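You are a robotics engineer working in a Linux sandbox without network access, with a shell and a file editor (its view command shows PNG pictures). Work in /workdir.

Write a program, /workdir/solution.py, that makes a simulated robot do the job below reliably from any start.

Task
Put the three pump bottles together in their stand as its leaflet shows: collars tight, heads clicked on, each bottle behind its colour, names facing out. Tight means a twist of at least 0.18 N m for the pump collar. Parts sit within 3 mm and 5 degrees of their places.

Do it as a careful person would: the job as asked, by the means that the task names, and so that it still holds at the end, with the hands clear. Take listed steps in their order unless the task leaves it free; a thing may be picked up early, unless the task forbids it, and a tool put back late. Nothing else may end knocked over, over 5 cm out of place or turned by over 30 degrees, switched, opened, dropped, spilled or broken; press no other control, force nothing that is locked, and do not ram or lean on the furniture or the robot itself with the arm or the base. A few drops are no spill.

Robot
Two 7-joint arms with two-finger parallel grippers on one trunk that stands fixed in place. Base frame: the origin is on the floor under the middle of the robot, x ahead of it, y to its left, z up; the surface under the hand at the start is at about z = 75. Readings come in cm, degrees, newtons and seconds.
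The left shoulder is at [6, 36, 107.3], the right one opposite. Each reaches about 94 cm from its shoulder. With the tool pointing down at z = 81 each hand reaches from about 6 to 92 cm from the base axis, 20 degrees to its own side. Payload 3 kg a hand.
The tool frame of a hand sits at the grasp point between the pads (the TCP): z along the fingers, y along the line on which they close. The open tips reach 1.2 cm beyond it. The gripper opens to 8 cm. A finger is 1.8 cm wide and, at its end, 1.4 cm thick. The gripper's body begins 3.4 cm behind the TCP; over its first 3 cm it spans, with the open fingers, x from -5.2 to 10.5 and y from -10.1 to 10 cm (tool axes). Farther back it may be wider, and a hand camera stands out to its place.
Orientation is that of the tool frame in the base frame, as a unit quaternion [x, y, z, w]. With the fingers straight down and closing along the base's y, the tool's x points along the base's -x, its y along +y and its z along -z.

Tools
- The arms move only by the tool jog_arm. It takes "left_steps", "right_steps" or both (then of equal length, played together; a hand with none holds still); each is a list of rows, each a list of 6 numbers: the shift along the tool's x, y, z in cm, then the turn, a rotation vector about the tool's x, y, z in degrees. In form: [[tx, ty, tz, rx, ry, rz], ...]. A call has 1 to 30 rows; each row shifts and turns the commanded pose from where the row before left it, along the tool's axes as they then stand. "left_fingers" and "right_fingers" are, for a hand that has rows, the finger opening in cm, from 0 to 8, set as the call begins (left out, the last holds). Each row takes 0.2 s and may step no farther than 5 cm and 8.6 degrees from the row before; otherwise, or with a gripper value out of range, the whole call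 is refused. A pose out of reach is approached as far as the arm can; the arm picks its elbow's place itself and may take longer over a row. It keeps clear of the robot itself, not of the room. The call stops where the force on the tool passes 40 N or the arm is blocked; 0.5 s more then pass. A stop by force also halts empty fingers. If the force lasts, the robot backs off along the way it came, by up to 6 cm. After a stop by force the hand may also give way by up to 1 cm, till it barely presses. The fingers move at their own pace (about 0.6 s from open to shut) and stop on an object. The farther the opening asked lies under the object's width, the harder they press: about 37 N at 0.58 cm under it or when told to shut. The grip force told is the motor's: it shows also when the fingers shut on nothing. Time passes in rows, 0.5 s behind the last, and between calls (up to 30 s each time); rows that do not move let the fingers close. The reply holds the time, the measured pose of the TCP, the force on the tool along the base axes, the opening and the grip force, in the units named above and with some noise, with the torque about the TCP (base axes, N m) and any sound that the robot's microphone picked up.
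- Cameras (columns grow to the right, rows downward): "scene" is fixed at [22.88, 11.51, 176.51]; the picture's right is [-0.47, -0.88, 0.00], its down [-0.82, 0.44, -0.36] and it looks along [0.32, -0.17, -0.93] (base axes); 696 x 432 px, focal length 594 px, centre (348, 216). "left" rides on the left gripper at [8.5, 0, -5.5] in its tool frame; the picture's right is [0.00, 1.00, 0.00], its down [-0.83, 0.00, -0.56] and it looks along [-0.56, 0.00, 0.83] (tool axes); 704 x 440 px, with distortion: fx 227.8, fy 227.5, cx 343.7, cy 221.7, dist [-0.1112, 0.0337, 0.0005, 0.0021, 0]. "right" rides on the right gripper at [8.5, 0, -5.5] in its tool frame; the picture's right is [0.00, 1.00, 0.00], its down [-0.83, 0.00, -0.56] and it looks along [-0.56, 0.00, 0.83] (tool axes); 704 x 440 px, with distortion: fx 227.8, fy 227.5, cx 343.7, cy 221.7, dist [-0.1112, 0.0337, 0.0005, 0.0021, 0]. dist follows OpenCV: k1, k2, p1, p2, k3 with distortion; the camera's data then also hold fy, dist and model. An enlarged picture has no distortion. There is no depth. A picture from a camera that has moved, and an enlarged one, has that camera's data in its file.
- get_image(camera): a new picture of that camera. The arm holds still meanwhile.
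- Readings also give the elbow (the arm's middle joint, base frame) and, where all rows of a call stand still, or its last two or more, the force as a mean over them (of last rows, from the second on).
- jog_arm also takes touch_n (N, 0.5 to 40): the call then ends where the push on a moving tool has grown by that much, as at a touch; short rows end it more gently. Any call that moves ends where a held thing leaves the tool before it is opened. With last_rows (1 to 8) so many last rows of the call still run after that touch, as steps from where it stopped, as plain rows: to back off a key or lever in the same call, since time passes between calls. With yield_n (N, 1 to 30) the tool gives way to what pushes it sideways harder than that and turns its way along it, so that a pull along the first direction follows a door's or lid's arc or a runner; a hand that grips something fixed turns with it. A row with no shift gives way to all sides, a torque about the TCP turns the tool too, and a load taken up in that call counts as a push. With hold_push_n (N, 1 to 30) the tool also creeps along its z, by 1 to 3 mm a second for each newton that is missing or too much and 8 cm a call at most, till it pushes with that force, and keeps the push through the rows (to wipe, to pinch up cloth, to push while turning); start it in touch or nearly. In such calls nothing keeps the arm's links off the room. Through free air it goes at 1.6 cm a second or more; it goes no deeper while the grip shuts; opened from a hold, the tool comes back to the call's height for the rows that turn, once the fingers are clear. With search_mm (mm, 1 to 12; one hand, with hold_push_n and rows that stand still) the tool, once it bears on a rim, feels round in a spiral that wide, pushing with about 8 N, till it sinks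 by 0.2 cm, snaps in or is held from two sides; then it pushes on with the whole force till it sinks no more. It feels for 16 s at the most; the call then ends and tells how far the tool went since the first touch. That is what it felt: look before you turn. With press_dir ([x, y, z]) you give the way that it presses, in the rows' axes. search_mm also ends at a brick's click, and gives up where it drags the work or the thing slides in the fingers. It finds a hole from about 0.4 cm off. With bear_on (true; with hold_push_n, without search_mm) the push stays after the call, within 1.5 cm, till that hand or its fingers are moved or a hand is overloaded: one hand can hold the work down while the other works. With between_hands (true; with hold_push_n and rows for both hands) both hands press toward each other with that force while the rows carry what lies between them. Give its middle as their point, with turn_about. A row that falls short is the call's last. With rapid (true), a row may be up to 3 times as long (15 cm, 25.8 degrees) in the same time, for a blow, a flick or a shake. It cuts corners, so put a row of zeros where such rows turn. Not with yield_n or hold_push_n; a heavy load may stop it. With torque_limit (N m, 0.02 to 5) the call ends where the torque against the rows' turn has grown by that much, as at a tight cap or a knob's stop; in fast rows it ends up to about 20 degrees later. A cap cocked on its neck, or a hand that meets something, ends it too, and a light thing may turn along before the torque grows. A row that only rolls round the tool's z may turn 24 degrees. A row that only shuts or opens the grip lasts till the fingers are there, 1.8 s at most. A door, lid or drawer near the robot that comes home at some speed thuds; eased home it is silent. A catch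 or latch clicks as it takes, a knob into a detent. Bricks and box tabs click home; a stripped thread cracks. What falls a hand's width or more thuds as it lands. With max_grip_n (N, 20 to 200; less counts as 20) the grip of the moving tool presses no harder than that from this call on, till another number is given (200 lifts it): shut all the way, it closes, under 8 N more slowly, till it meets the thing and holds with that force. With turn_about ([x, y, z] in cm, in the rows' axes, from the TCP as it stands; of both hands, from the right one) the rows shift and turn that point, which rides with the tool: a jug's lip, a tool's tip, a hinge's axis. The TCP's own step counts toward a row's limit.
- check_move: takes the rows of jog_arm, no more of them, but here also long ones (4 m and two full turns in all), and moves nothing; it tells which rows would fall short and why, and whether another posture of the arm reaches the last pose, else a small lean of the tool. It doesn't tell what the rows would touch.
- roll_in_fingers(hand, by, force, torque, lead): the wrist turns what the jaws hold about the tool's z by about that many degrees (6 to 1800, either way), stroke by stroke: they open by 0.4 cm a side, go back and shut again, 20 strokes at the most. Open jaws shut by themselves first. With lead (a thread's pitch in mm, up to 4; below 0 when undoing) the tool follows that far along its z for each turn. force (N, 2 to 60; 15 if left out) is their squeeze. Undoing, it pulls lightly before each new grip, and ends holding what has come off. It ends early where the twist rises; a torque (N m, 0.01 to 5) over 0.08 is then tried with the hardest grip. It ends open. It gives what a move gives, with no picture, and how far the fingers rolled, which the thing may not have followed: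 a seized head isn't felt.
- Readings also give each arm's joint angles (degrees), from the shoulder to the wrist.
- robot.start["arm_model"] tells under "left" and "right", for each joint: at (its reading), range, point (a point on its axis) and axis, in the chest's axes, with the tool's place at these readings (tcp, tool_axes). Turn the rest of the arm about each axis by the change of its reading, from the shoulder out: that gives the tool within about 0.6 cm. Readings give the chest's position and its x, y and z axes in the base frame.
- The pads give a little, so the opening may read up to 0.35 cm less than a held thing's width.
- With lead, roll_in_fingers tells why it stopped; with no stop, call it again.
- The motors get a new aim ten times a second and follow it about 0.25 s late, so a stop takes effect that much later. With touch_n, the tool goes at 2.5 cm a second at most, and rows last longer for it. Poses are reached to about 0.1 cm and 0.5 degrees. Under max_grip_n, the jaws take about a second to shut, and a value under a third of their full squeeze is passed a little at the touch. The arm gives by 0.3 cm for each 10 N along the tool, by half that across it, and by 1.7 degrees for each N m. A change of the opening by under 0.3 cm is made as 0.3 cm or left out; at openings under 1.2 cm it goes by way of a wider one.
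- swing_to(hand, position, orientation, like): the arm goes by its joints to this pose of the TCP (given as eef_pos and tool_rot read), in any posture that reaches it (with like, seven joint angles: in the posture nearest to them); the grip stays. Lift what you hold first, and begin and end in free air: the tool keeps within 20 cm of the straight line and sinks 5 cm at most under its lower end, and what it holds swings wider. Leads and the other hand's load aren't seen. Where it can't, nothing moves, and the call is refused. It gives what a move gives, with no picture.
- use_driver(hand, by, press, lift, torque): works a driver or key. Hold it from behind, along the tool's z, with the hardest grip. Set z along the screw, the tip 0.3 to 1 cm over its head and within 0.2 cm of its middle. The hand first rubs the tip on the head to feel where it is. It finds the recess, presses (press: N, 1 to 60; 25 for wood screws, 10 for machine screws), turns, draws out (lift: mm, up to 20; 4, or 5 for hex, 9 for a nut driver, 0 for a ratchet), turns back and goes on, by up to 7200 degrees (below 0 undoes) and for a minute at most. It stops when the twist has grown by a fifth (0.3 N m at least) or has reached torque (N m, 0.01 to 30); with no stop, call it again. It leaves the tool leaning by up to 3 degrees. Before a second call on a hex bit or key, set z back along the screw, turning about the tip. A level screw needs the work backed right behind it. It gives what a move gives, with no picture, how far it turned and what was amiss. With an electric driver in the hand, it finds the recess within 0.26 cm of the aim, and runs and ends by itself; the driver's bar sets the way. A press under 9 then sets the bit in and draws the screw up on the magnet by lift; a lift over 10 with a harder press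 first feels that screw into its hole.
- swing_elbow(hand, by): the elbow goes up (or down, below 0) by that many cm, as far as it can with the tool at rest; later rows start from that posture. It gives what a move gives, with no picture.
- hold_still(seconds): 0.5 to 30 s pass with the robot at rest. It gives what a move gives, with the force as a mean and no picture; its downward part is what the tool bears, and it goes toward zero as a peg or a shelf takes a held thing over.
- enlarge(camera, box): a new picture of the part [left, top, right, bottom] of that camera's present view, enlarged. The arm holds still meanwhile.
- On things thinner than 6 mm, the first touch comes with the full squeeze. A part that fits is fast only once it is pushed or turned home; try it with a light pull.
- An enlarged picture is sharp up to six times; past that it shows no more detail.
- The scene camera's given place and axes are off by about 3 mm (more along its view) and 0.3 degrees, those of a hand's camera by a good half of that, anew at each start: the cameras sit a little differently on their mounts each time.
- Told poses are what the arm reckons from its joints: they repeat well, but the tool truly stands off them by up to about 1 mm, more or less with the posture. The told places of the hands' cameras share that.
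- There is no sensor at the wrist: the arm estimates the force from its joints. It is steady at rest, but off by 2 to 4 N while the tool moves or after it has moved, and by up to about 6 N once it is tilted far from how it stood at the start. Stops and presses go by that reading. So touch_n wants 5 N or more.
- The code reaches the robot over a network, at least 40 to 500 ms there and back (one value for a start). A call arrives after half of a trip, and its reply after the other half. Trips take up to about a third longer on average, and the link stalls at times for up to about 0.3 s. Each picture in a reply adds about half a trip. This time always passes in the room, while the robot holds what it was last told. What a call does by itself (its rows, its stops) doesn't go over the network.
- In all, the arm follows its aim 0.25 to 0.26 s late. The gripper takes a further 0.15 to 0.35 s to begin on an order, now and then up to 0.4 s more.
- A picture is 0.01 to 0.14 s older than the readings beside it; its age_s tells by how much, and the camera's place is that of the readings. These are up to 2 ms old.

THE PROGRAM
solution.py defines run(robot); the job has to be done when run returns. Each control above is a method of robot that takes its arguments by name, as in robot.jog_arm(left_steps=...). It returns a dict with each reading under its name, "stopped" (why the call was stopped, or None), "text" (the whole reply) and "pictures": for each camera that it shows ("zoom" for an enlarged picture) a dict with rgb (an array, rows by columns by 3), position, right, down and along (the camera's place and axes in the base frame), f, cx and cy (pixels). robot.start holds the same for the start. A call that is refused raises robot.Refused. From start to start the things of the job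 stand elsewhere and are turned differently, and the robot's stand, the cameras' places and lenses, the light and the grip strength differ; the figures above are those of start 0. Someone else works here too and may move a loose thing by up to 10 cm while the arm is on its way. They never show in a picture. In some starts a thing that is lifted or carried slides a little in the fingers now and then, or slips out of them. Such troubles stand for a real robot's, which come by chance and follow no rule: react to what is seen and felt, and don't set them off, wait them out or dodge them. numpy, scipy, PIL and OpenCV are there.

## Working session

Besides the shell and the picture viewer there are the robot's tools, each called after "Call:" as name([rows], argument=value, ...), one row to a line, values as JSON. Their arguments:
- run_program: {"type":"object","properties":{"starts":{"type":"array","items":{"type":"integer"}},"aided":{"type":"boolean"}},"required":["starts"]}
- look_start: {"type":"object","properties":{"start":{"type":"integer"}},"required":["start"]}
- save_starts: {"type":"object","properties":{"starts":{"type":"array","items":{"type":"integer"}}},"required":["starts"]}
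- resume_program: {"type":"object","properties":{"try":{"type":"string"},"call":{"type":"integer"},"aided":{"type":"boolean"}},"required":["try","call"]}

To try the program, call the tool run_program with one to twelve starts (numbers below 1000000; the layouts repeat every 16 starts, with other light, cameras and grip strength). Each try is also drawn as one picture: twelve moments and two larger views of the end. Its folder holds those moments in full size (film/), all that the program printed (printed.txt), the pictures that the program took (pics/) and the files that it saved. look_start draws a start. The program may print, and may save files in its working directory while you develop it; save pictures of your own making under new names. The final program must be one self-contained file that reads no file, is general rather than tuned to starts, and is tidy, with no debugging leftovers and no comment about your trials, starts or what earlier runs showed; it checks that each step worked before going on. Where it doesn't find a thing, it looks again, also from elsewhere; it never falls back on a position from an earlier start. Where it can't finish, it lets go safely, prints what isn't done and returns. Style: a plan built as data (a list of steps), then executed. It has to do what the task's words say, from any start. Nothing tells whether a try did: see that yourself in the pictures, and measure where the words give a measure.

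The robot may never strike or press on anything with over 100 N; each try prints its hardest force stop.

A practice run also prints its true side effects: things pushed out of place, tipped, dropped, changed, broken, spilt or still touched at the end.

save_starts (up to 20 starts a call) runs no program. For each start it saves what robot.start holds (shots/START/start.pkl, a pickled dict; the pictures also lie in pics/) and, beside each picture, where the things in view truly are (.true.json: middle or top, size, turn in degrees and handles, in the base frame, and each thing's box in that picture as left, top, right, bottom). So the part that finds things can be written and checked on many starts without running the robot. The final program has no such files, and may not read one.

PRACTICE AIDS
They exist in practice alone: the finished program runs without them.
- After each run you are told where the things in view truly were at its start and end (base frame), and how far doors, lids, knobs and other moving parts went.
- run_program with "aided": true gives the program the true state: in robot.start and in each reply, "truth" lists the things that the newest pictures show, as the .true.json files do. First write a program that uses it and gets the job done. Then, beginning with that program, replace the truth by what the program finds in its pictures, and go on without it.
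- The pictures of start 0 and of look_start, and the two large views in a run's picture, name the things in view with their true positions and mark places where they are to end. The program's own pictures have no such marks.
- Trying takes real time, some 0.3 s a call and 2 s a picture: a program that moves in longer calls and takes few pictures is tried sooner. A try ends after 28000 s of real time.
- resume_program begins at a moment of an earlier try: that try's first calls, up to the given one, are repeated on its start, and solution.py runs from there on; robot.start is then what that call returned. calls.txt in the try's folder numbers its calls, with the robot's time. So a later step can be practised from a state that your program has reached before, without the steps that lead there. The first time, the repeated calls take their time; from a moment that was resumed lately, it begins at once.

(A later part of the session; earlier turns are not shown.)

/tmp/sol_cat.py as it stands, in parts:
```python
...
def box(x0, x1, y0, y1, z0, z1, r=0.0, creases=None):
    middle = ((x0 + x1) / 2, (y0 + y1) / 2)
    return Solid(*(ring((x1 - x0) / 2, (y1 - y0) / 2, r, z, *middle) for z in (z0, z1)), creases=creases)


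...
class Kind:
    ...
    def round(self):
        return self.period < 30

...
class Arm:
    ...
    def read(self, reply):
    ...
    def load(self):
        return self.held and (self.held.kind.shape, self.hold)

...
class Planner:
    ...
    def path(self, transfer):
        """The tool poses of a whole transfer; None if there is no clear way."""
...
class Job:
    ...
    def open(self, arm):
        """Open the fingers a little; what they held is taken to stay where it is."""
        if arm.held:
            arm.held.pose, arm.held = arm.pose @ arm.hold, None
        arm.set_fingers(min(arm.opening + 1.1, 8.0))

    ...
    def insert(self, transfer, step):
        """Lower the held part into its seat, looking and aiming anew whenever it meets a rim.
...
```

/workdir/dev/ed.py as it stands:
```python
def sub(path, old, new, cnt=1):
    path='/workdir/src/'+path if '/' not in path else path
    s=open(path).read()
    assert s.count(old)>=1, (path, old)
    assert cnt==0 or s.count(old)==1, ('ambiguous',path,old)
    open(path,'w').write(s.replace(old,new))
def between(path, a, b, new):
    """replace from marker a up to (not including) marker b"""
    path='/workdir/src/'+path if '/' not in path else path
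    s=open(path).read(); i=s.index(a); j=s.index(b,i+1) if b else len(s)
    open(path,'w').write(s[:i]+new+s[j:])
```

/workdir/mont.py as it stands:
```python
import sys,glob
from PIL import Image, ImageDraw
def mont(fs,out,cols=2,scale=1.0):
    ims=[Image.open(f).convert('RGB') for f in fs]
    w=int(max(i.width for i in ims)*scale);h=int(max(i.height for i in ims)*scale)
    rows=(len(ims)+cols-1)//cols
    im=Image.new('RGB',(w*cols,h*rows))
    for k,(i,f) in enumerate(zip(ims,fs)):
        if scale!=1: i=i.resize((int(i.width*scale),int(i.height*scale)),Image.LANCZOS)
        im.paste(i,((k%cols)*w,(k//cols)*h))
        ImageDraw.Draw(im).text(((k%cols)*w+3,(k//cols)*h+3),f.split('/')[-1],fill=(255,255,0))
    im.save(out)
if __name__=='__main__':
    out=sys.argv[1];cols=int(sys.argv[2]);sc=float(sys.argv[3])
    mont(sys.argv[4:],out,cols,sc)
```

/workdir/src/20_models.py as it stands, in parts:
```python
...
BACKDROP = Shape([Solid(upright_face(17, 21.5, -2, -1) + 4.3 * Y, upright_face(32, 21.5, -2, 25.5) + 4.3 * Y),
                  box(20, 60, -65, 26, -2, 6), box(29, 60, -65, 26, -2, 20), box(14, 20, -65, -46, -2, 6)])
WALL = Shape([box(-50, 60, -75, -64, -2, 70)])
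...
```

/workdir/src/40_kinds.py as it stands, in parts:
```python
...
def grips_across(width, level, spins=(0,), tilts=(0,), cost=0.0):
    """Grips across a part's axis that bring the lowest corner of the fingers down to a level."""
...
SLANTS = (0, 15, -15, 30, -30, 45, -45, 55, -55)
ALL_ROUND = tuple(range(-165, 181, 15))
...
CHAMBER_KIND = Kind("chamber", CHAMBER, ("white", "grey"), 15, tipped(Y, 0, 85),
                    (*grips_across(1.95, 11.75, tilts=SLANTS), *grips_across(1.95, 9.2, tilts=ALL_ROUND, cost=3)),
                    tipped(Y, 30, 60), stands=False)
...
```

```bash
cd /workdir && cat dev/t_stuck.py dev/t_fall.py; cat dev/x_drop.py; cat dev/drops.py; cat build.sh
```

```text
from scene import *
import time
NAMES={id(v):k for k,v in vars(S).items() if isinstance(v,S.Shape)}; NAMES.update({id(s):f'FIX{i}' for i,s in enumerate(S.FIXTURES)})
def first(j,trs):
    for tr in S.islice(trs,30):
        if j.planner.path(tr): return tr
def explain(j,th):
    b=j.bench; out=[]
    bodies=b.furniture()+b.bodies([th]); obs=[S.Obstacles([x]) for x in bodies]
    for arm in j.arms:
        for g in th.kind.grips:
            for c,pose in j.planner.ranked(arm,g,th.kind.likenesses(th.pose))[:2]:
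                tool=pose@g.tool
                if tool.R[2,2]>-0.6: continue
                hb=arm.bodies(tool,g.width+0.6); worst=min((o.clearance([h],0.5),n,NAMES.get(id(x[0]),'?')) for o,x in zip(obs,bodies) for n,h in zip(('fing','palm','cam','wrist'),hb))
                out.append((round(float(worst[0]),2),worst[1:],arm.side[0],round(g.cost,1)))
    return sorted(out,reverse=True)[:4]
for spec in sys.argv[1:]:
    run,n=spec.split(':'); st=[s for s in states('029_start'+run) if s['n']<=int(n) and all(t is not None for t,k in zip(s['things'],S.KIT) if k is S.PLAN[s['tag'][1]].kind)][-1]; step=S.PLAN[st['tag'][1]]
    j=from_state(st); b=j.bench
    for a in j.arms: a.aim=a.pose=a.rest; a.opening=8.0
    for th in b.loose(step.kind):
        if not th.pose: continue
        t0=time.time(); l=b.board.inverse()@th.pose; res=''; p0=th.pose
        for _ in range(5):
            if first(j,j.planner.for_step(th,step)): res+='D'; break
            tr=first(j,j.planner.stagings(th,step))
            if not tr: res+='X'; break
            res+=('l' if tr.goal.lean>45 else 'u')+'%.1f'%tr.grasp.grip.cost; th.pose=tr.goal
        print(spec,th.kind.name,'foot',l.p.round(1),'axis',l.R[:,2].round(2),res,'%.0fs'%(time.time()-t0),explain(j,th) if 'X' in res else '',flush=True); th.pose=p0
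from scene import *
import time
rng=np.random.default_rng(int(sys.argv[1]))
Y,X,Z=S.Y,S.X,S.Z
CASES={'spring':(8,S.turn(Y,90)),'piston':(11,S.turn(Y,95)),'collar90':(14,S.turn(Y,90)),'collar180':(14,S.turn(Y,180)),'chamber':(5,S.turn(Y,85)),'bottle':(2,S.turn(Y,90)),
       'head180':(17,S.turn(Y,180)),'head90':(17,S.turn(X,90)),'tray90':(18,S.turn(Y,90)),'strip90':(19,S.turn(Y,90)),'piston180':(11,S.turn(Y,180))}
def first(j,trs):
    for tr in S.islice(trs,30):
        if j.planner.path(tr): return tr
for name in sys.argv[3:]:
    k,R=CASES[name]; out=[]; t0=time.time()
    for _ in range(int(sys.argv[2])):
        n=int(rng.integers(16)); j=layout(n,k); step=S.PLAN[k]; th=[t for t in j.bench.loose(step.kind) if t.pose][0]; b=j.bench
        for _ in range(200):
            p=th.middle+rng.normal(0,3 if name not in('chamber','bottle') else 7,3); l=b.board.inverse()(p)
            pose=Pose((p[0],p[1],76.2))@S.resting(step.kind.shape,S.turn(Z,rng.uniform(0,360) if not step.kind.long else rng.normal(0,10))@R)
            if abs(l[0])<15 and abs(l[1])<39 and S.Obstacles(b.fixtures()+b.bodies([th])).clearance([(step.kind.shape,pose)],1)>0.1: break
        th.pose=pose; res=''
        for _ in range(6):
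            if first(j,j.planner.for_step(th,step)): res+='D'; break
            tr=first(j,j.planner.stagings(th,step))
            if not tr:
                bl,room=j.planner.blockers(th,step); mv=next((t for o in bl if (t:=first(j,j.planner.stagings(o,b.last_step(o),room)))),None)
                if mv: mv.grasp.thing.pose=mv.goal; res+='m'+mv.grasp.thing.kind.name[:2].upper(); continue
                res+='X'
                ng=sum(bool(j.planner.grasps(a,th,g)) for a in j.arms for g in th.kind.grips)
                res+=f'(grasps {ng} at {b.board.inverse()(th.middle)[:2].round(0)} yaw {th.pose.yaw:.0f} stagings {len(list(S.islice(j.planner.stagings(th,step),3)))})'
                break
            res+='l' if tr.goal.lean>45 else 'u'; th.pose=tr.goal
        print(name,f'{n}:{res}','%.0fs'%(time.time()-t0),flush=True); t0=time.time()

# drops each part once just after the lift, and sees whether the program gets it into a working grip again
_rng=np.random.default_rng()
_lift=Job.lift; _DROP={}
def _l2(s,grasp):
    _lift(s,grasp); arm=grasp.arm
    if _DROP.pop('now',0):
        a=_rng.uniform(0,6.28); v=_rng.uniform(0,1.2)*np.array([math.cos(a),math.sin(a),0])
        arm.go(raised(arm.aim,_rng.uniform(0,9)+(5 if grasp.thing.kind.shape is BOTTLE else 0)))
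        way=[arm.aim.shifted(k*v+0.5*k*Z) for k in(1,2,3,4)]
        if s.planner.router(arm,arm.opening+2,arm.load).room([arm.aim]+way,1)<0.3: way=[raised(arm.aim,0.5*k) for k in(1,2,3,4)]
        arm.held=None
        arm.go(*way,pace=2,fingers=min(arm.opening+2,8))
        trace('DROPPED',grasp.thing.kind.name,v)
        raise Trouble('dropped')
Job.lift=_l2
def _ins(s,transfer,step):
    arm=transfer.grasp.arm; th=arm.held
    s.travel(arm,raised(arm.aim,1)); s.refit_hold(arm,[arm.glance()])
    trace('RECOVERED',step.kind.name,compare(step.kind,arm.pose@arm.hold))
    s.let_go(); s.bench.placed[step]=th
Job.insert=_ins
def _w(s,plan):
    s.survey()
    for k in _LIST:
        step=PLAN[k]; _DROP['now']=1; unsure=False
        for n in range(4):
            try:
                trace('STEP',str(step),n); _state(s,('do',k))
                if unsure:
                    s.let_go(); s.survey(n>2); _state(s,('do',k))
                    trace('KNOWN',[(t.pose.p.round(1).tolist(),round(t.pose.lean),t.sure,compare(t.kind,t.pose)) if t.pose else None for t in s.bench.loose(step.kind)])
                    _case(what='truth')
                # the dropped one first
                th=_DROP.get('thing')
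                s.bring(step); break
            except Trouble as t:
                trace('TROUBLE',str(step),t); unsure=True
        else:
            trace('GAVE UP',step.kind.name); s.let_go()
Job.work=_w
_LIST=[3,4,5,6,7,8,9,10,11,0,1,2]
import sys,re,glob
for f in sorted(glob.glob(f'/workdir/runs/{sys.argv[1]}*/log.txt')):
    print('==',f.split('/')[3]); out=''
    for l in open(f):
        m=re.match(r'\[(\d+) p(\d+) \S+\] (\S+) (.*)',l)
        if not m: continue
        n,p,w,r=m.groups()
        if w=='DROPPED': print(out); out=f'{n} p{p} {r[:6]}:'
        elif w=='KNOWN': out+=' K['+','.join((f"{a}/{t}{'' if s=='True' else '?'}" if t else f'{a}/-') for a,s,t in re.findall(r"\], (\d+), (?:np\.)?(True|False)_?, '(?:\[vs truth \[[^\]]*\] yaw -?\d+ tilt (\d+)\])?'",r))+(' None'*r.count('None'))+']'
        elif w=='stage': out+=' stage'+r.split()[-1]
        elif w=='RECOVERED': out+=' OK'
        elif w=='GAVE': out+=' GAVEUP'
        elif w=='TROUBLE' and 'dropped' not in r: out+=f' !({n})'+re.sub(r'^.*?(\)|tray|strip) ','',r)[:42]
    print(out)
#!/bin/bash
# dev build by default; "final" strips the trace lines
cd /workdir
if [ "$1" = final ]; then cat src/*.py | grep -v -E '^\s*(trace|sketch)\(' > solution.py; else cat src/*.py dev/rec.py $1 > solution.py; fi
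python3 -c "import ast;ast.parse(open('solution.py').read())" && wc -l solution.py
```

```bash
cd /workdir && cat dev/scene.py | head -60; ls shots | tr '\n' ' '; python3 - <<'E'
import json,glob
f=sorted(glob.glob('/workdir/shots/0/pics/*.true.json')+glob.glob('/workdir/shots/0/*.true.json'))
print(f)
d=json.load(open(f[-1])); 
print(type(d)); 
for t in (d if isinstance(d,list) else d.get('things',d)): print(str(t)[:200])
E
```

```text
import sys,pickle; sys.path.insert(0,'/workdir/dev')
from tools import *
S=load_src(80); Pose=S.Pose
class Fake:
    class Refused(Exception): pass
    def __init__(s):
        s.start=pickle.load(open('/workdir/runs/022_start32/replies.pkl','rb'))[2]
        for k in('left','right'): s.start['pictures'][k]['rgb']=np.zeros((440,704,3))
    def check_move(s,**k): return {'text':''}
def job0():
    j=S.Job(Fake())
    for a in j.arms: a.aim=a.pose=a.rest; a.opening=8.0
    return j
def synth(bx,by,upto,loose=()):
    j=job0(); b=j.bench; b.board=Pose((bx,by,76.2)); b.stand.pose=b.board@Pose((8.26,0,0))
    for a in j.arms: a.rest.p[1]=max(a.rest.p[1],by-48)
    for st in S.PLAN[:upto]:
        t=b.loose(st.kind)[0]; t.pose=b.seat(st); b.placed[st]=t
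    for kind,pose in loose:
        next(t for t in b.loose(kind) if not t.pose).pose=pose
    return j
def states(run):
    out=[];h=open(f'/workdir/runs/{run}/states.pkl','rb')
    while True:
        try: out.append(pickle.load(h))
        except Exception: return out
def P(x): return None if x is None else Pose(*x)
def from_state(st):
    j=job0(); b=j.bench; b.board=P(st['board'])
    for t,p in zip(b.things,st['things']): t.pose=P(p)
    b.placed={S.PLAN[k]:b.things[v] for k,v in st['placed'].items()}
    for a,(aim,o,q) in zip(j.arms,st['arms']): a.aim=a.pose=P(aim); a.opening=o; a.joints=q
    return j
def at(x,y,z=76.2,yaw=0): return Pose((x,y,z),S.turn(S.Z,yaw))
def why(j,thing,step):
    pl=j.planner; goal=j.bench.seat(step)
    for arm in j.arms:
        for g in thing.kind.grips:
            if g.cost>=3: continue
            pk=pl.ranked(arm,g,thing.kind.likenesses(thing.pose)); pt=pl.ranked(arm,g,thing.kind.likenesses(goal))
            gr=pl.grasps(arm,thing,g) if pk else []; rl=list(S.islice(pl.releases(arm,thing,g,goal,step.rim,max(step.fall,step.stop)),2)) if pt else []
            print(arm.side,'cost %.1f'%g.cost,g.tool.p.round(1),'picks',[round(c,1) for c,_ in pk[:2]],'puts',[round(c,1) for c,_ in pt[:2]],'grasps',len(gr),'releases',[round(h,1) for _,h in rl])
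import json
def truth(n):
    d=json.load(open(f'/workdir/shots/{n%16}/pics/000_scene.true.json')); return d['things']
def layout(n,upto=0):
    """a job with the true layout n, steps before `upto` done"""
    T=truth(n); ch=[t for t in T if t['name']=='pump chamber']; c=np.mean([t['centre'] for t in ch],0)
    bx,by=c[0]-10.5,c[1]+25; loose=[]; bott=[S.AMBER,S.CREAM,S.BLUE]
    K={'pump chamber':S.CHAMBER_KIND,'pump spring':S.SPRING_KIND,'pump piston':S.PISTON_KIND,'drip tray':S.TRAY_KIND,'name strip':S.STRIP_KIND}
    for t in T:
        k=bott.pop(0) if t['name']=='refill bottle' else K.get(t['name'])
        if k:
            R=S.turn(S.Z,t['yaw']+90)@S.turn(S.Y,t['tilt']); loose.append((k,Pose(np.array(t['centre'])-R@k.shape.middle,R)))
    for i in(-1,0,1):
        loose+=[(S.COLLAR_KIND,at(bx+1.5,by-25+7.5*i)),(S.HEAD_KIND,at(bx-7,by-25+7.5*i))]
    used=[st.kind for st in S.PLAN[:upto]]; keep=[]
    for k,p in loose:
        if k in used: used.remove(k)
        else: keep.append((k,p))
0 1 10 11 12 13 14 15 2 3 4 5 6 7 8 9 ['/workdir/shots/0/pics/000_left.true.json', '/workdir/shots/0/pics/000_right.true.json', '/workdir/shots/0/pics/000_scene.true.json']
<class 'dict'>
{'name': 'refill bottle', 'centre': [66.0, 8.5, 82.4], 'size': [5.2, 5.2, 12.4], 'yaw': -90.0, 'tilt': 0, 'foot_top_z': [76.2, 88.6], 'box': [223, 173, 267, 228]}
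{'name': 'pump chamber', 'centre': [66.0, -26.5, 82.5], 'size': [2.6, 2.6, 12.6], 'yaw': -90.0, 'tilt': 0, 'foot_top_z': [76.2, 88.8], 'box': [415, 93, 430, 120]}
{'name': 'pump spring', 'centre': [51.9, 2.8, 77.7], 'size': [1.3, 1.2, 3.0], 'yaw': -165.0, 'tilt': 0, 'foot_top_z': [76.2, 79.2], 'box': [309, 255, 318, 267]}
{'name': 'pump piston', 'centre': [56.8, 5.5, 78.3], 'size': [1.4, 1.4, 4.2], 'yaw': -48.0, 'tilt': 0, 'foot_top_z': [76.2, 80.4], 'box': [283, 238, 292, 251]}
{'name': 'refill bottle', 'centre': [66.0, 16.9, 82.4], 'size': [5.2, 5.2, 12.4], 'yaw': -86.0, 'tilt': 0, 'foot_top_z': [76.2, 88.6]}
{'name': 'pump chamber', 'centre': [66.0, -34.0, 82.5], 'size': [2.6, 2.6, 12.6], 'yaw': -90.0, 'tilt': 0, 'foot_top_z': [76.2, 88.8], 'box': [451, 80, 462, 103]}
{'name': 'pump spring', 'centre': [41.2, 20.8, 77.7], 'size': [1.3, 1.2, 3.0], 'yaw': 23.0, 'tilt': 0, 'foot_top_z': [76.2, 79.2], 'box': [240, 362, 250, 372]}
{'name': 'pump piston', 'centre': [40.6, 17.7, 78.3], 'size': [1.4, 1.4, 4.2], 'yaw': -146.0, 'tilt': 0, 'foot_top_z': [76.2, 80.4], 'box': [259, 356, 269, 366]}
{'name': 'refill bottle', 'centre': [65.5, 26.5, 82.4], 'size': [5.2, 5.2, 12.4], 'yaw': -82.0, 'tilt': 0, 'foot_top_z': [76.2, 88.6]}
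{'name': 'pump chamber', 'centre': [66.0, -41.5, 82.5], 'size': [2.6, 2.6, 12.6], 'yaw': -90.0, 'tilt': 0, 'foot_top_z': [76.2, 88.8]}
{'name': 'pump spring', 'centre': [60.6, 16.4, 77.7], 'size': [1.3, 1.2, 3.0], 'yaw': 20.0, 'tilt': 0, 'foot_top_z': [76.2, 79.2]}
{'name': 'pump piston', 'centre': [48.1, 5.2, 78.3], 'size': [1.4, 1.4, 4.2], 'yaw': -31.0, 'tilt': 0, 'foot_top_z': [76.2, 80.4], 'box': [307, 280, 316, 292]}
{'name': 'drip tray', 'centre': [46.5, -10.5, 77.0], 'size': [19.0, 2.8, 1.7], 'yaw': -54.0, 'tilt': 0, 'foot_top_z': [76.2, 77.9], 'box': [365, 204, 424, 305]}
{'name': 'name strip', 'centre': [43.5, 16.0, 77.6], 'size': [20.0, 0.4, 2.8], 'yaw': -90.0, 'tilt': 0, 'foot_top_z': [76.2, 79.0], 'box': [208, 309, 320, 372]}
{'name': 'pump collar', 'centre': [57.0, -26.5, 77.6], 'size': [3.5, 3.5, 2.8], 'yaw': -90.0, 'tilt': 0, 'foot_top_z': [76.2, 79.0], 'box': [431, 156, 451, 177]}
{'name': 'pump head', 'centre': [47.1, -26.5, 77.2], 'size': [2.6, 5.3, 2.1], 'yaw': -90.0, 'tilt': 0, 'foot_top_z': [76.2, 78.3], 'box': [459, 195, 481, 222]}
```

```bash
cd /workdir && python3 mont.py v/a.png 4 0.6 $(for i in 0 1 2 3 4 5 6 7 8 9 10 11 12 13 14 15; do echo shots/$i/pics/000_scene.png; done) && python3 - <<'E'
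import json,glob,numpy as np
for n in range(16):
    T=[]
    for c in('scene','left','right'): T+=json.load(open(f'/workdir/shots/{n}/pics/000_{c}.true.json'))['things']
    ch=[t for t in T[:16] if t['name']=='pump chamber']; c=np.mean([t['centre'] for t in ch],0); bx,by=c[0]-10.5,c[1]+25
    print(n,round(bx,1),round(by,1),{(t['name'],round(t['centre'][0]-bx,1),round(t['centre'][1]-by,1)) for t in T if not any(k in t['name'] for k in('pump','refill','drip','name strip'))})
E
```

```text
0 55.5 -9.0 set()
1 65.5 -9.0 set()
2 50.5 -4.0 set()
3 55.5 -4.0 set()
4 65.5 -14.0 set()
5 50.5 1.0 set()
6 65.5 1.0 set()
7 50.5 1.0 set()
8 60.5 -9.0 set()
9 55.5 -14.0 set()
10 45.5 -4.0 set()
11 45.5 1.0 set()
12 50.5 -4.0 set()
13 50.5 -4.0 set()
14 55.5 1.0 set()
15 50.5 -4.0 set()
```

View /workdir/v/a.png

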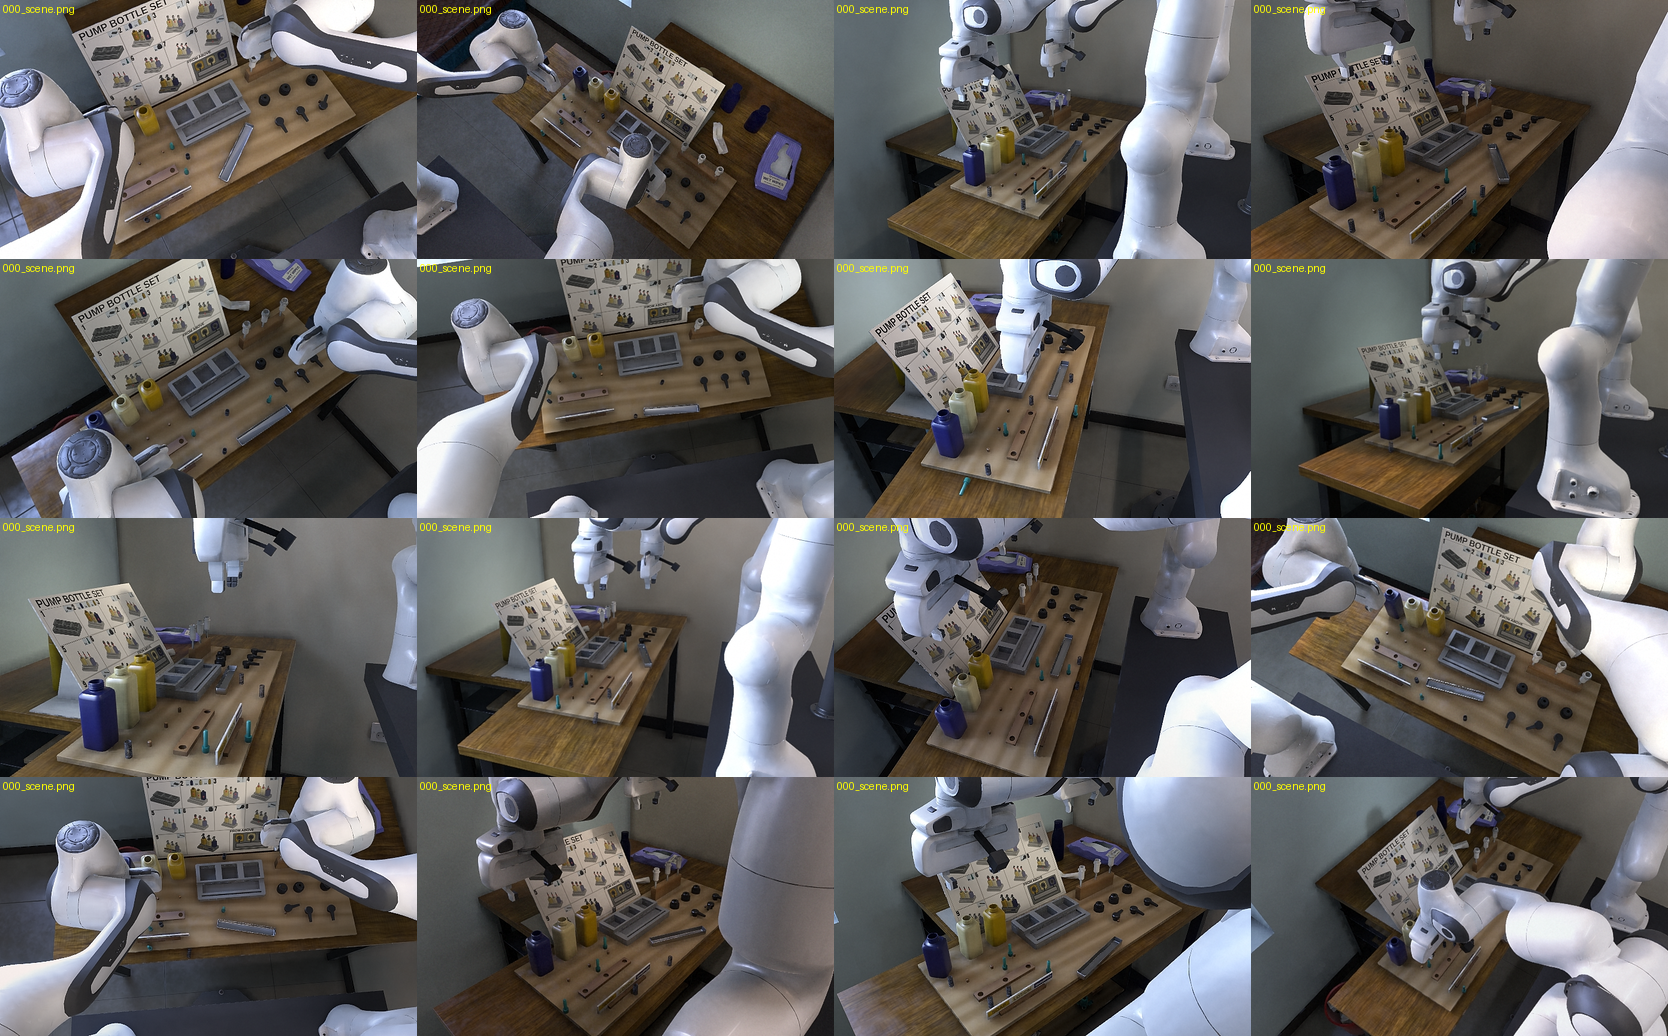

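```bash
cd /workdir && python3 dev/drops.py 029 | cut -c1-230
```

```text
== 029_start101

44 p14 chambe: K[0/0,89/92,0/0] OK
102 p28 chambe: K[92/92,86/92] !(119)neither hand can take the chamber K[89/92,87/92] !(136)neither hand can take the chamber K[88/92,84/-] !(170)neither hand can take the chamber GAVEUP stage5.60 !(179)the chamber is not where it
305 p112 spring: K[0/0,0/0,0/0] OK
377 p126 spring: K[0/0,90/90] OK !(442)neither hand can take the spring K[90/90] !(460)neither hand can take the spring K[89/90] !(477)neither hand can take the spring K[89/90] !(511)neither hand can take the spring GAVEUP
532 p180 piston: K[0/0,0/0,0/0] OK
601 p194 piston: K[0/0,0/0] OK
672 p208 piston: K[0/0] OK
736 p222 amber : K[0/0] OK
798 p236 cream : K[0/0] OK
857 p250 blue b: K[0/0] OK
== 029_start105

45 p14 chambe: K[0/0,86/85,0/0] OK
104 p28 chambe: K[85/85,88/91] stage6.75 OK !(179)neither hand can take the chamber K[84/85] !(197)neither hand can take the chamber K[86/85] !(214)neither hand can take the chamber K[86/85] !(248)neither hand can take the chamber
268 p77 spring: K[0/0,0/0,91/90] !(302)the fingers met something at the spring K[0/0,0/0,91/90] OK
375 p101 spring: K[0/0,0/0] OK
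448 p115 spring: K[0/0] OK
518 p129 piston: K[0/0,0/0,0/0] OK
589 p143 piston: K[0/0,0/0] OK
661 p157 piston: K[0/0] OK
732 p171 amber : K[0/0] OK
795 p185 cream : K[0/0] OK
855 p199 blue b: K[0/0] OK
== 029_start96

44 p14 chambe: K[0/0,0/0,0/0] OK
106 p28 chambe: K[83/85,0/0] !(133)there is no room to take the chamber K[85/85,0/0] OK stage0.00 !(192)the fingers met something at the collar K[85/85] stage0.00
231 p62 collar: K[84/85] stage0.00 stage6.00 OK
355 p82 spring: K[0/0,88/90,0/0] OK
416 p96 spring: K[0/0,87/90] OK !(465)neither hand can take the spring K[63/90] !(492)the spring is not where it was K[88/90] !(511)neither hand can take the spring K[90/90] stage0.00
566 p144 piston: GAVEUP
586 p146 piston: K[0/0,0/0,0/0] OK
649 p160 piston: K[0/0,0/0] OK
720 p174 piston: K[0/0] OK
786 p188 amber : K[0/0] OK
850 p202 cream : K[0/0] OK
912 p216 blue b: K[0/0] OK
== 029_start98

41 p14 chambe: K[0/0,0/0,0/0] OK
106 p28 chambe: K[89/85?,0/0] OK !(165)neither hand can take the chamber K[86/-] !(200)neither hand can take the chamber K[84/85?] !(234)neither hand can take the chamber K[ None] !(268)no chamber was found GAVEUP
289 p98 spring: K[0/0,0/0,92/90] OK
375 p120 spring: K[0/0,92/90] OK stage6.10
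464 p142 spring: K[65/90] !(510)there is no room to take the spring K[67/90] !(554)there is no room to take the spring K[63/90] !(598)there is no room to take the spring GAVEUP
617 p198 piston: K[0/0,0/0,0/0] OK
705 p220 piston: K[0/0,0/0] OK
791 p242 piston: K[0/0] OK
873 p264 amber : K[0/0] OK
952 p286 cream : K[0/0] OK
1032 p308 blue b: K[0/0] OK
```

```bash
cd /workdir && time ./py dev/t_stuck.py 101:119 105:197 98:165 101:460 96:511 2>&1 | cut -c1-330
```

```text
101:119 chamber foot [ 14.3 -17.9   0.6] axis [ 0.36 -0.93 -0.03] X 2s [(-1.71, ('fing', 'BACKDROP'), 'r', 7.2), (-1.71, ('fing', 'BACKDROP'), 'r', 7.2), (-1.71, ('fing', 'BACKDROP'), 'r', 7.1), (-1.71, ('fing', 'BACKDROP'), 'r', 7.1)]
101:119 chamber foot [  8.2 -37.   -0.1] axis [ 0.82 -0.56  0.07] X 2s [(-0.71, ('palm', 'BACKDROP'), 'r', 6.8), (-0.71, ('palm', 'BACKDROP'), 'r', 6.8), (-0.85, ('palm', 'BACKDROP'), 'r', 6.6), (-0.85, ('palm', 'BACKDROP'), 'r', 6.6)]
105:197 chamber foot [ 13.7 -18.    0.2] axis [ 0.18 -0.98  0.1 ] X 2s [(-0.34, ('palm', 'BACKDROP'), 'r', 6.2), (-0.4, ('palm', 'CHAMBER'), 'r', 6.2), (-0.49, ('palm', 'BACKDROP'), 'r', 6.1), (-0.49, ('palm', 'BACKDROP'), 'r', 6.1)]
98:165 chamber foot [ 15.4 -26.    0.9] axis [-0.01  1.    0.02] X 2s [(-1.42, ('palm', 'FIX0'), 'r', 7.8), (-1.55, ('palm', 'FIX0'), 'r', 7.6), (-1.65, ('palm', 'BACKDROP'), 'r', 7.8), (-1.65, ('palm', 'BACKDROP'), 'r', 7.8)]
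101:460 spring foot [-18.9   7.2  -0.8] axis [ 0.85  0.52 -0.  ] X 3s [(-0.16, ('fing', 'SLAB'), 'r', 6.8), (-0.16, ('fing', 'SLAB'), 'r', 6.8), (-0.24, ('fing', 'TABLE'), 'r', 6.6), (-0.24, ('fing', 'TABLE'), 'r', 6.6)]
96:511 spring foot [-16.8  27.6  -0.7] axis [ 0.   -1.    0.04] X 2s [(-0.44, ('fing', 'SLAB'), 'l', 2.9), (-0.46, ('fing', 'SLAB'), 'l', 2.6), (-0.47, ('fing', 'SLAB'), 'l', 2.2), (-0.48, ('fing', 'SLAB'), 'r', 2.9)]
real	0m26.769s
user	0m26.558s
sys	0m0.074s
```

```bash
cd /workdir && grep -H "left the tool" runs/*/log.txt | grep -v "^runs/029" | grep -E "TROUBLE|stop" | sed -e 's/runs\///' -e 's/\/log.txt//' | cut -c1-200 | awk '!s[$1]++' | tail -40; ls -d runs/0*_start* | wc -l
```

```text
006_start8:l 29.6 go [68.8 -9.  94.5] err [-0.07  0.01 -0.08] rot 0.2 p [68.73 -8.99 94.42] f [ 0.   1.6 -0.4] tq [-0.27, 0.01, -0.05] w 0.0 30.5 stopped in row 6 (left hand): the held thing left the 
019_start32:[0 p0 0s] stop left stopped in row 5 (left hand): the held thing left the tool; the commanded pose is now the  [ 66.8   13.24 105.56] for [ 69.61 -16.49 105.61] [-0.6 -1.8  1.1]
019_start32:<run_path>.Trouble: the left arm stopped: stopped in row 5 (left hand): the held thing left the tool; the commanded pose is now the measured one
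021_start32:[768 p167 934s] stop left stopped in row 3 (left hand): the held thing left the tool; the commanded pose is now the  [54.44  8.24 90.73] for [54.42  8.16 86.62] [-0.7 -1.8  2.4]
021_start34:[123 p26 178s] stop left stopped in row 1 (left hand): the held thing left the tool; the commanded pose is now the  [61.01 30.2  91.78] for [ 61.01  30.27 105.27] [ 0.1  0.3 -0.2]
022_start33:[86 p22 152s] stop left stopped in row 3 (left hand): the held thing left the tool; the commanded pose is now the  [75.81 16.98 91.19] for [75.86 16.97 91.16] [ 1.  -1.3 -1.7]
024_start65:[430 p97 524s] stop left stopped in row 1 (left hand): the held thing left the tool; the commanded pose is now the  [62.41 18.37 81.88] for [62.43 18.34 84.97] [-0.6 -0.9 -1. ]
024_start70:[439 p104 619s] stop left stopped in row 6 (left hand): the held thing left the tool; the commanded pose is now the  [60.48  0.54 88.99] for [52.37  0.18 84.1 ] [ 2.2  1.1 -0.5]
024_start79:[1056 p186 1506s] stop left stopped in row 3 (left hand): the held thing left the tool; the commanded pose is now the  [38.5  11.76 82.25] for [38.49 11.74 82.21] [ 0.   1.3 -1. ]
025_start84:[339 p69 411s] stop left stopped in row 2 (left hand): the held thing left the tool; the commanded pose is now the  [67.56 17.02 85.12] for [67.54 17.03 85.13] [0.2 0.4 0.4]
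025_start95:[1138 p183 1645s] stop right stopped in row 3 (right hand): the held thing left the tool; the commanded pose is now the [ 43.1  -12.6   81.25] for [ 43.04 -12.58  81.27] [-0.2  1.8 -1. ]
026_start95:[126 p30 181s] stop left stopped in row 3 (left hand): the held thing left the tool; the commanded pose is now the  [60.96 30.33 90.93] for [60.96 30.33 90.98] [-1.3 -0.9 -1.6]
028_start114:[127 p30 168s] stop left stopped in row 4 (left hand): the held thing left the tool; the commanded pose is now the  [ 61.02  30.25 100.29] for [ 61.03  30.26 104.83] [ 0.  -0.5 -2.2]
028_start118:[965 p170 1249s] stop right stopped in row 7 (right hand): the held thing left the tool; the commanded pose is now the [ 73.11 -15.86  93.92] for [ 76.95  -6.38 100.4 ] [-1.7 -0.8  0.8]
028_start120:[662 p121 755s] stop right stopped in row 6 (right hand): the held thing left the tool; the commanded pose is now the [ 68.43 -12.56  98.66] for [ 74.29   0.04 100.46] [-0.9  0.1  0.3]
92
```

```bash
cd /workdir && cp -r src /tmp/src_029 && python3 - <<'E'
import sys; sys.path.insert(0,'dev')
from ed import *
sub('src/40_kinds.py','''(*grips_across(1.95, 11.75, tilts=SLANTS), *grips_across(1.95, 9.2, tilts=ALL_ROUND, cost=3)),''','''(*grips_across(1.95, 11.75, tilts=SLANTS), *grips_across(1.95, 9.2, tilts=ALL_ROUND, cost=3),
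                     *(grip for level in (5, 1.5) for grip in grips_across(0.6, level, tilts=range(45, 136, 15), cost=4))),''')
E
time ./py dev/t_stuck.py 101:119 105:197 98:165 2>&1 | cut -c1-330
```

```text
101:119 chamber foot [ 14.3 -17.9   0.6] axis [ 0.36 -0.93 -0.03] X 3s [(-1.58, ('palm', 'FIX0'), 'r', 8.8), (-1.71, ('palm', 'FIX0'), 'r', 8.6), (-1.71, ('fing', 'BACKDROP'), 'r', 7.2), (-1.71, ('fing', 'BACKDROP'), 'r', 7.2)]
101:119 chamber foot [  8.2 -37.   -0.1] axis [ 0.82 -0.56  0.07] X 27s [(-0.09, ('palm', 'BACKDROP'), 'r', 7.8), (-0.1, ('palm', 'BACKDROP'), 'r', 7.6), (-0.24, ('palm', 'BACKDROP'), 'r', 7.3), (-0.31, ('palm', 'FIX0'), 'r', 7.8)]
105:197 chamber foot [ 13.7 -18.    0.2] axis [ 0.18 -0.98  0.1 ] X 3s [(-0.34, ('palm', 'BACKDROP'), 'r', 6.2), (-0.4, ('palm', 'CHAMBER'), 'r', 6.2), (-0.49, ('palm', 'BACKDROP'), 'r', 6.1), (-0.49, ('palm', 'BACKDROP'), 'r', 6.1)]
98:165 chamber foot [ 15.4 -26.    0.9] axis [-0.01  1.    0.02] X 3s [(-0.32, ('palm', 'BACKDROP'), 'r', 7.8), (-0.47, ('palm', 'BACKDROP'), 'r', 7.6), (-0.77, ('palm', 'BACKDROP'), 'r', 7.3), (-0.88, ('palm', 'BACKDROP'), 'r', 8.2)]
real	0m47.483s
user	0m47.372s
sys	0m0.038s
```

```bash
cd /workdir && ls runs/028_start112 runs/028_start112/pics | head -30; cat runs/028_start112/pics/$(ls runs/028_start112/pics | grep json | sed -n 12p); grep -h " board " runs/028_*/log.txt | cut -c1-120 | head -12
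```

```text
runs/028_start112:
calls.txt
cases.pkl
film
film.png
k001_p14_amber_bottle.jpg
k002_p18_held_amber_bottle.jpg
k003_p18_stand.jpg
k004_p20_stand.jpg
k005_p20_amber_bottle.jpg
k006_p22_cream_bottle.jpg
k007_p26_held_cream_bottle.jpg
k008_p26_stand.jpg
k009_p28_stand.jpg
k010_p28_cream_bottle.jpg
k011_p30_blue_bottle.jpg
k012_p34_held_blue_bottle.jpg
k013_p34_stand.jpg
k014_p36_stand.jpg
k015_p36_blue_bottle.jpg
k016_p38_chamber.jpg
k017_p42_held_chamber.jpg
k018_p42_amber_bottle.jpg
k019_p44_amber_bottle.jpg
k020_p44_chamber.jpg
k021_p46_chamber.jpg
k022_p50_held_chamber.jpg
k023_p50_cream_bottle.jpg
k024_p52_cream_bottle.jpg
k025_p52_chamber.jpg
{"position": [53.25, -13.94, 111.86], "right": [0.0024, 1.0, -0.003], "down": [0.9444, -0.0014, 0.3286], "along": [0.3286, -0.0037, -0.9444], "f": 284.4, "cx": 354.6, "cy": 304.2, "age_s": 0.023}[8 p4 5s] board <[55.53 -9.06 76.38] yaw 0.1 lean 0.0> 0.88
[8 p4 7s] board <[65.66 -8.85 76.15] yaw 0.1 lean 0.0> 0.88
[8 p4 6s] board <[50.49 -3.9  76.34] yaw 0.0 lean 0.0> 0.86
[8 p4 5s] board <[55.43 -3.74 76.34] yaw -0.0 lean 0.0> 0.85
[8 p4 5s] board <[ 65.55 -14.    76.41] yaw -0.1 lean 0.0> 0.89
[8 p4 5s] board <[50.47  1.13 76.1 ] yaw -0.0 lean 0.0> 0.85
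[8 p4 5s] board <[65.45  1.04 76.23] yaw -0.0 lean 0.0> 0.89
[8 p4 8s] board <[50.49  0.97 76.37] yaw -0.2 lean 0.0> 0.86
[8 p4 5s] board <[60.5  -8.92 76.42] yaw -0.1 lean 0.0> 0.91
[8 p4 5s] board <[ 55.59 -14.08  76.27] yaw -0.0 lean 0.0> 0.89
[8 p4 5s] board <[50.55 -3.88 76.35] yaw 0.0 lean 0.0> 0.85
[8 p4 5s] board <[50.34 -3.92 76.25] yaw 0.0 lean 0.0> 0.86
```

```bash
cd /workdir && cat > /tmp/rect.py <<'E'
import json,glob,re,numpy as np,cv2
tiles=[]
for r in sorted(glob.glob('/workdir/runs/028_start*')):
    m=re.search(r'board <\[\s*(\S+)\s+(\S+)',open(r+'/log.txt').read()); bx,by=float(m[1]),float(m[2])
    best=None
    for f in sorted(glob.glob(r+'/pics/*.json'))[:16]:
        if 'true' in f: continue
        c=json.load(open(f)); 
        if 'dist' in c: continue
        d=np.hypot(c['position'][0]-bx-0,c['position'][1]-by+30)
        if best is None or d<best[0]: best=(d,f,c)
    _,f,c=best; im=cv2.imread(glob.glob(f[:-5]+'.[pj][np]g')[0])
    xs=np.arange(45,5,-0.12); ys=np.arange(-10,-65,-0.12)
    P=np.stack(np.broadcast_arrays(xs[:,None]+bx,ys[None]+by,75.5),-1)-c['position']
    z=P@c['along']; u=P@c['right']/z*c['f']+c['cx']; v=P@c['down']/z*c['f']+c['cy']
    t=cv2.remap(im,u.astype('f4'),v.astype('f4'),cv2.INTER_LINEAR); t=np.clip(t*1.6,0,255).astype('u1')
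    for x in(20,25,30): cv2.line(t,(0,int((45-x)/.12)),(999,int((45-x)/.12)),(0,255,0),1)
    for y in(-20,-30,-40,-50): cv2.line(t,(int((-10-y)/.12),0),(int((-10-y)/.12),999),(0,255,0),1)
    tiles.append(t)
cv2.imwrite('/workdir/v/a.png',np.vstack([np.hstack(tiles[i:i+4]) for i in(0,4,8)]))
E
python3 /tmp/rect.py
```

```text
(no output)
```

View /workdir/v/a.png

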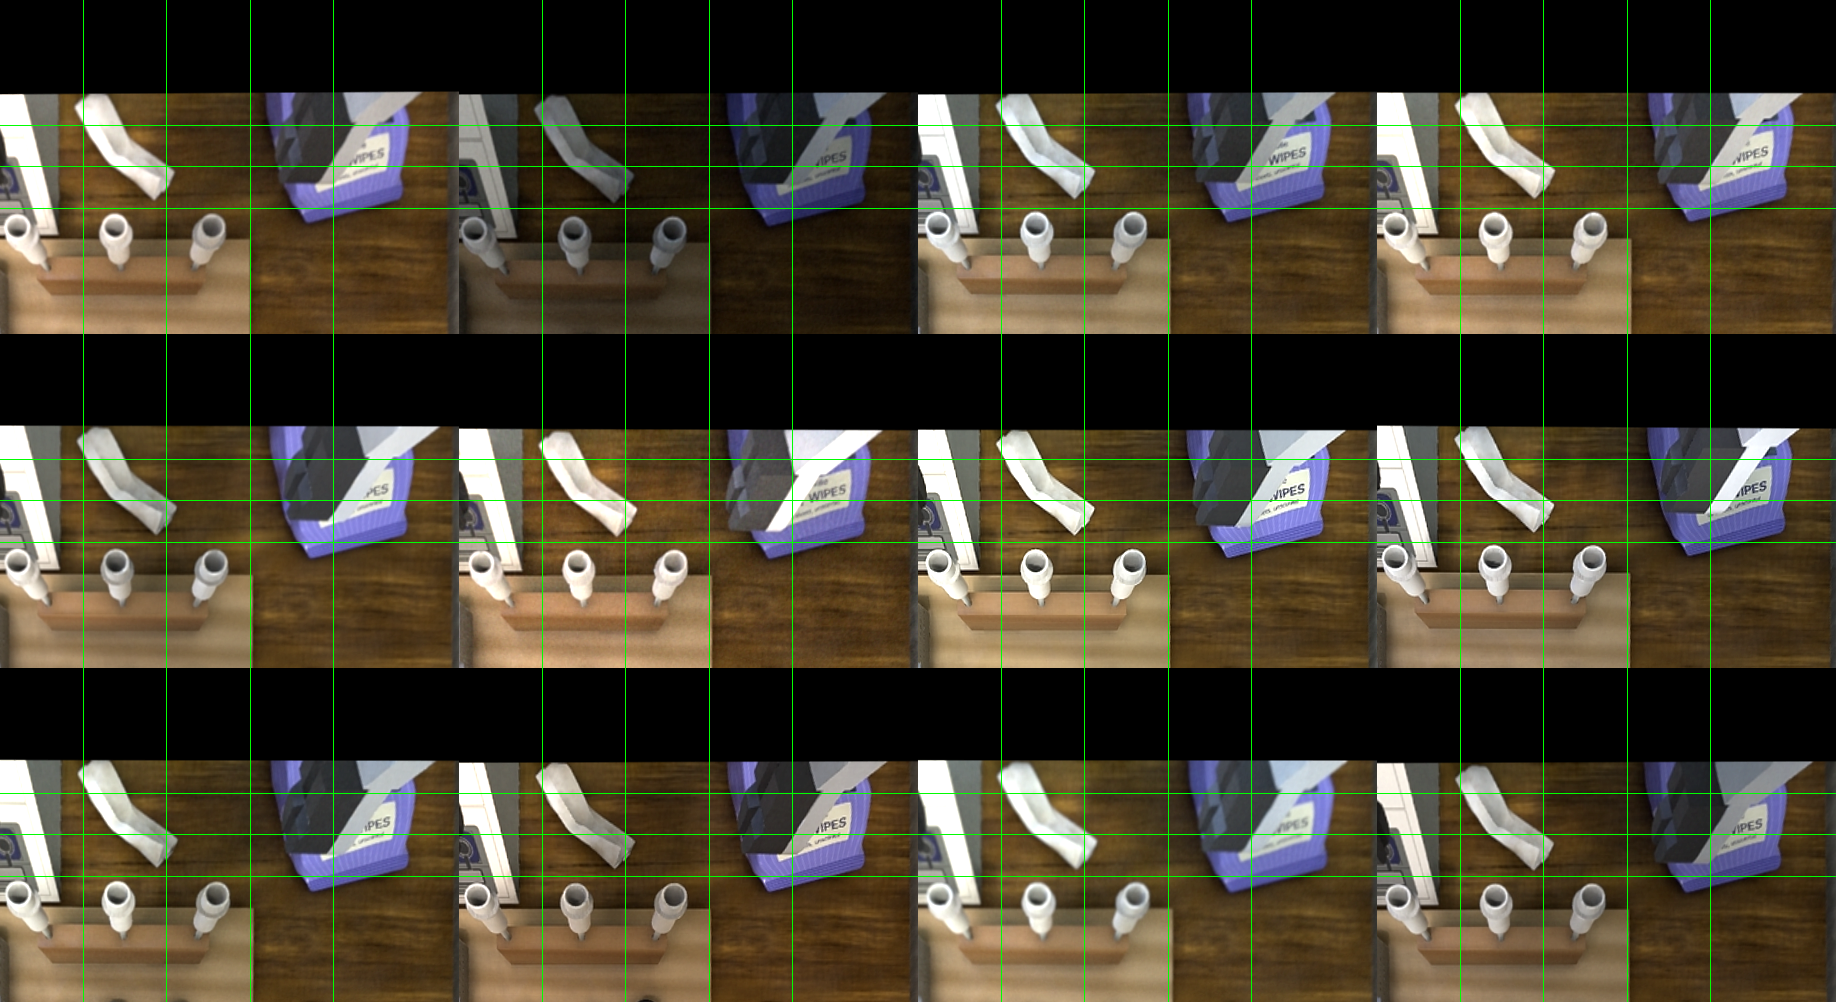

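```bash
cd /workdir && python3 - <<'E'
import sys; sys.path.insert(0,'dev')
from ed import *
sub('src/20_models.py','''box(20, 60, -65, 26, -2, 6), box(29, 60, -65, 26, -2, 20), box(14, 20, -65, -46, -2, 6)])''','''box(20.5, 60, -65, 26, -2, 2.4), box(29, 60, -65, 26, -2, 20), box(17, 29, -65, -41.5, -2, 6)])''')
E
time ./py dev/t_stuck.py 101:119 105:197 98:165 2>&1 | cut -c1-330
```

```text
101:119 chamber foot [ 14.3 -17.9   0.6] axis [ 0.36 -0.93 -0.03] X 3s [(-0.3, ('fing', 'BACKDROP'), 'r', 6.8), (-0.3, ('fing', 'BACKDROP'), 'r', 6.8), (-0.3, ('fing', 'BACKDROP'), 'r', 6.6), (-0.3, ('fing', 'BACKDROP'), 'r', 6.6)]
101:119 chamber foot [  8.2 -37.   -0.1] axis [ 0.82 -0.56  0.07] X 22s [(0.38, ('fing', 'SLAB'), 'r', 7.8), (0.23, ('fing', 'SLAB'), 'r', 7.6), (-0.07, ('fing', 'SLAB'), 'r', 7.3), (-0.31, ('palm', 'FIX0'), 'r', 7.8)]
105:197 chamber foot [ 13.7 -18.    0.2] axis [ 0.18 -0.98  0.1 ] D 1s 
98:165 chamber foot [ 15.4 -26.    0.9] axis [-0.01  1.    0.02] l7.3D 5s 
real	0m35.805s
user	0m35.735s
sys	0m0.045s
```

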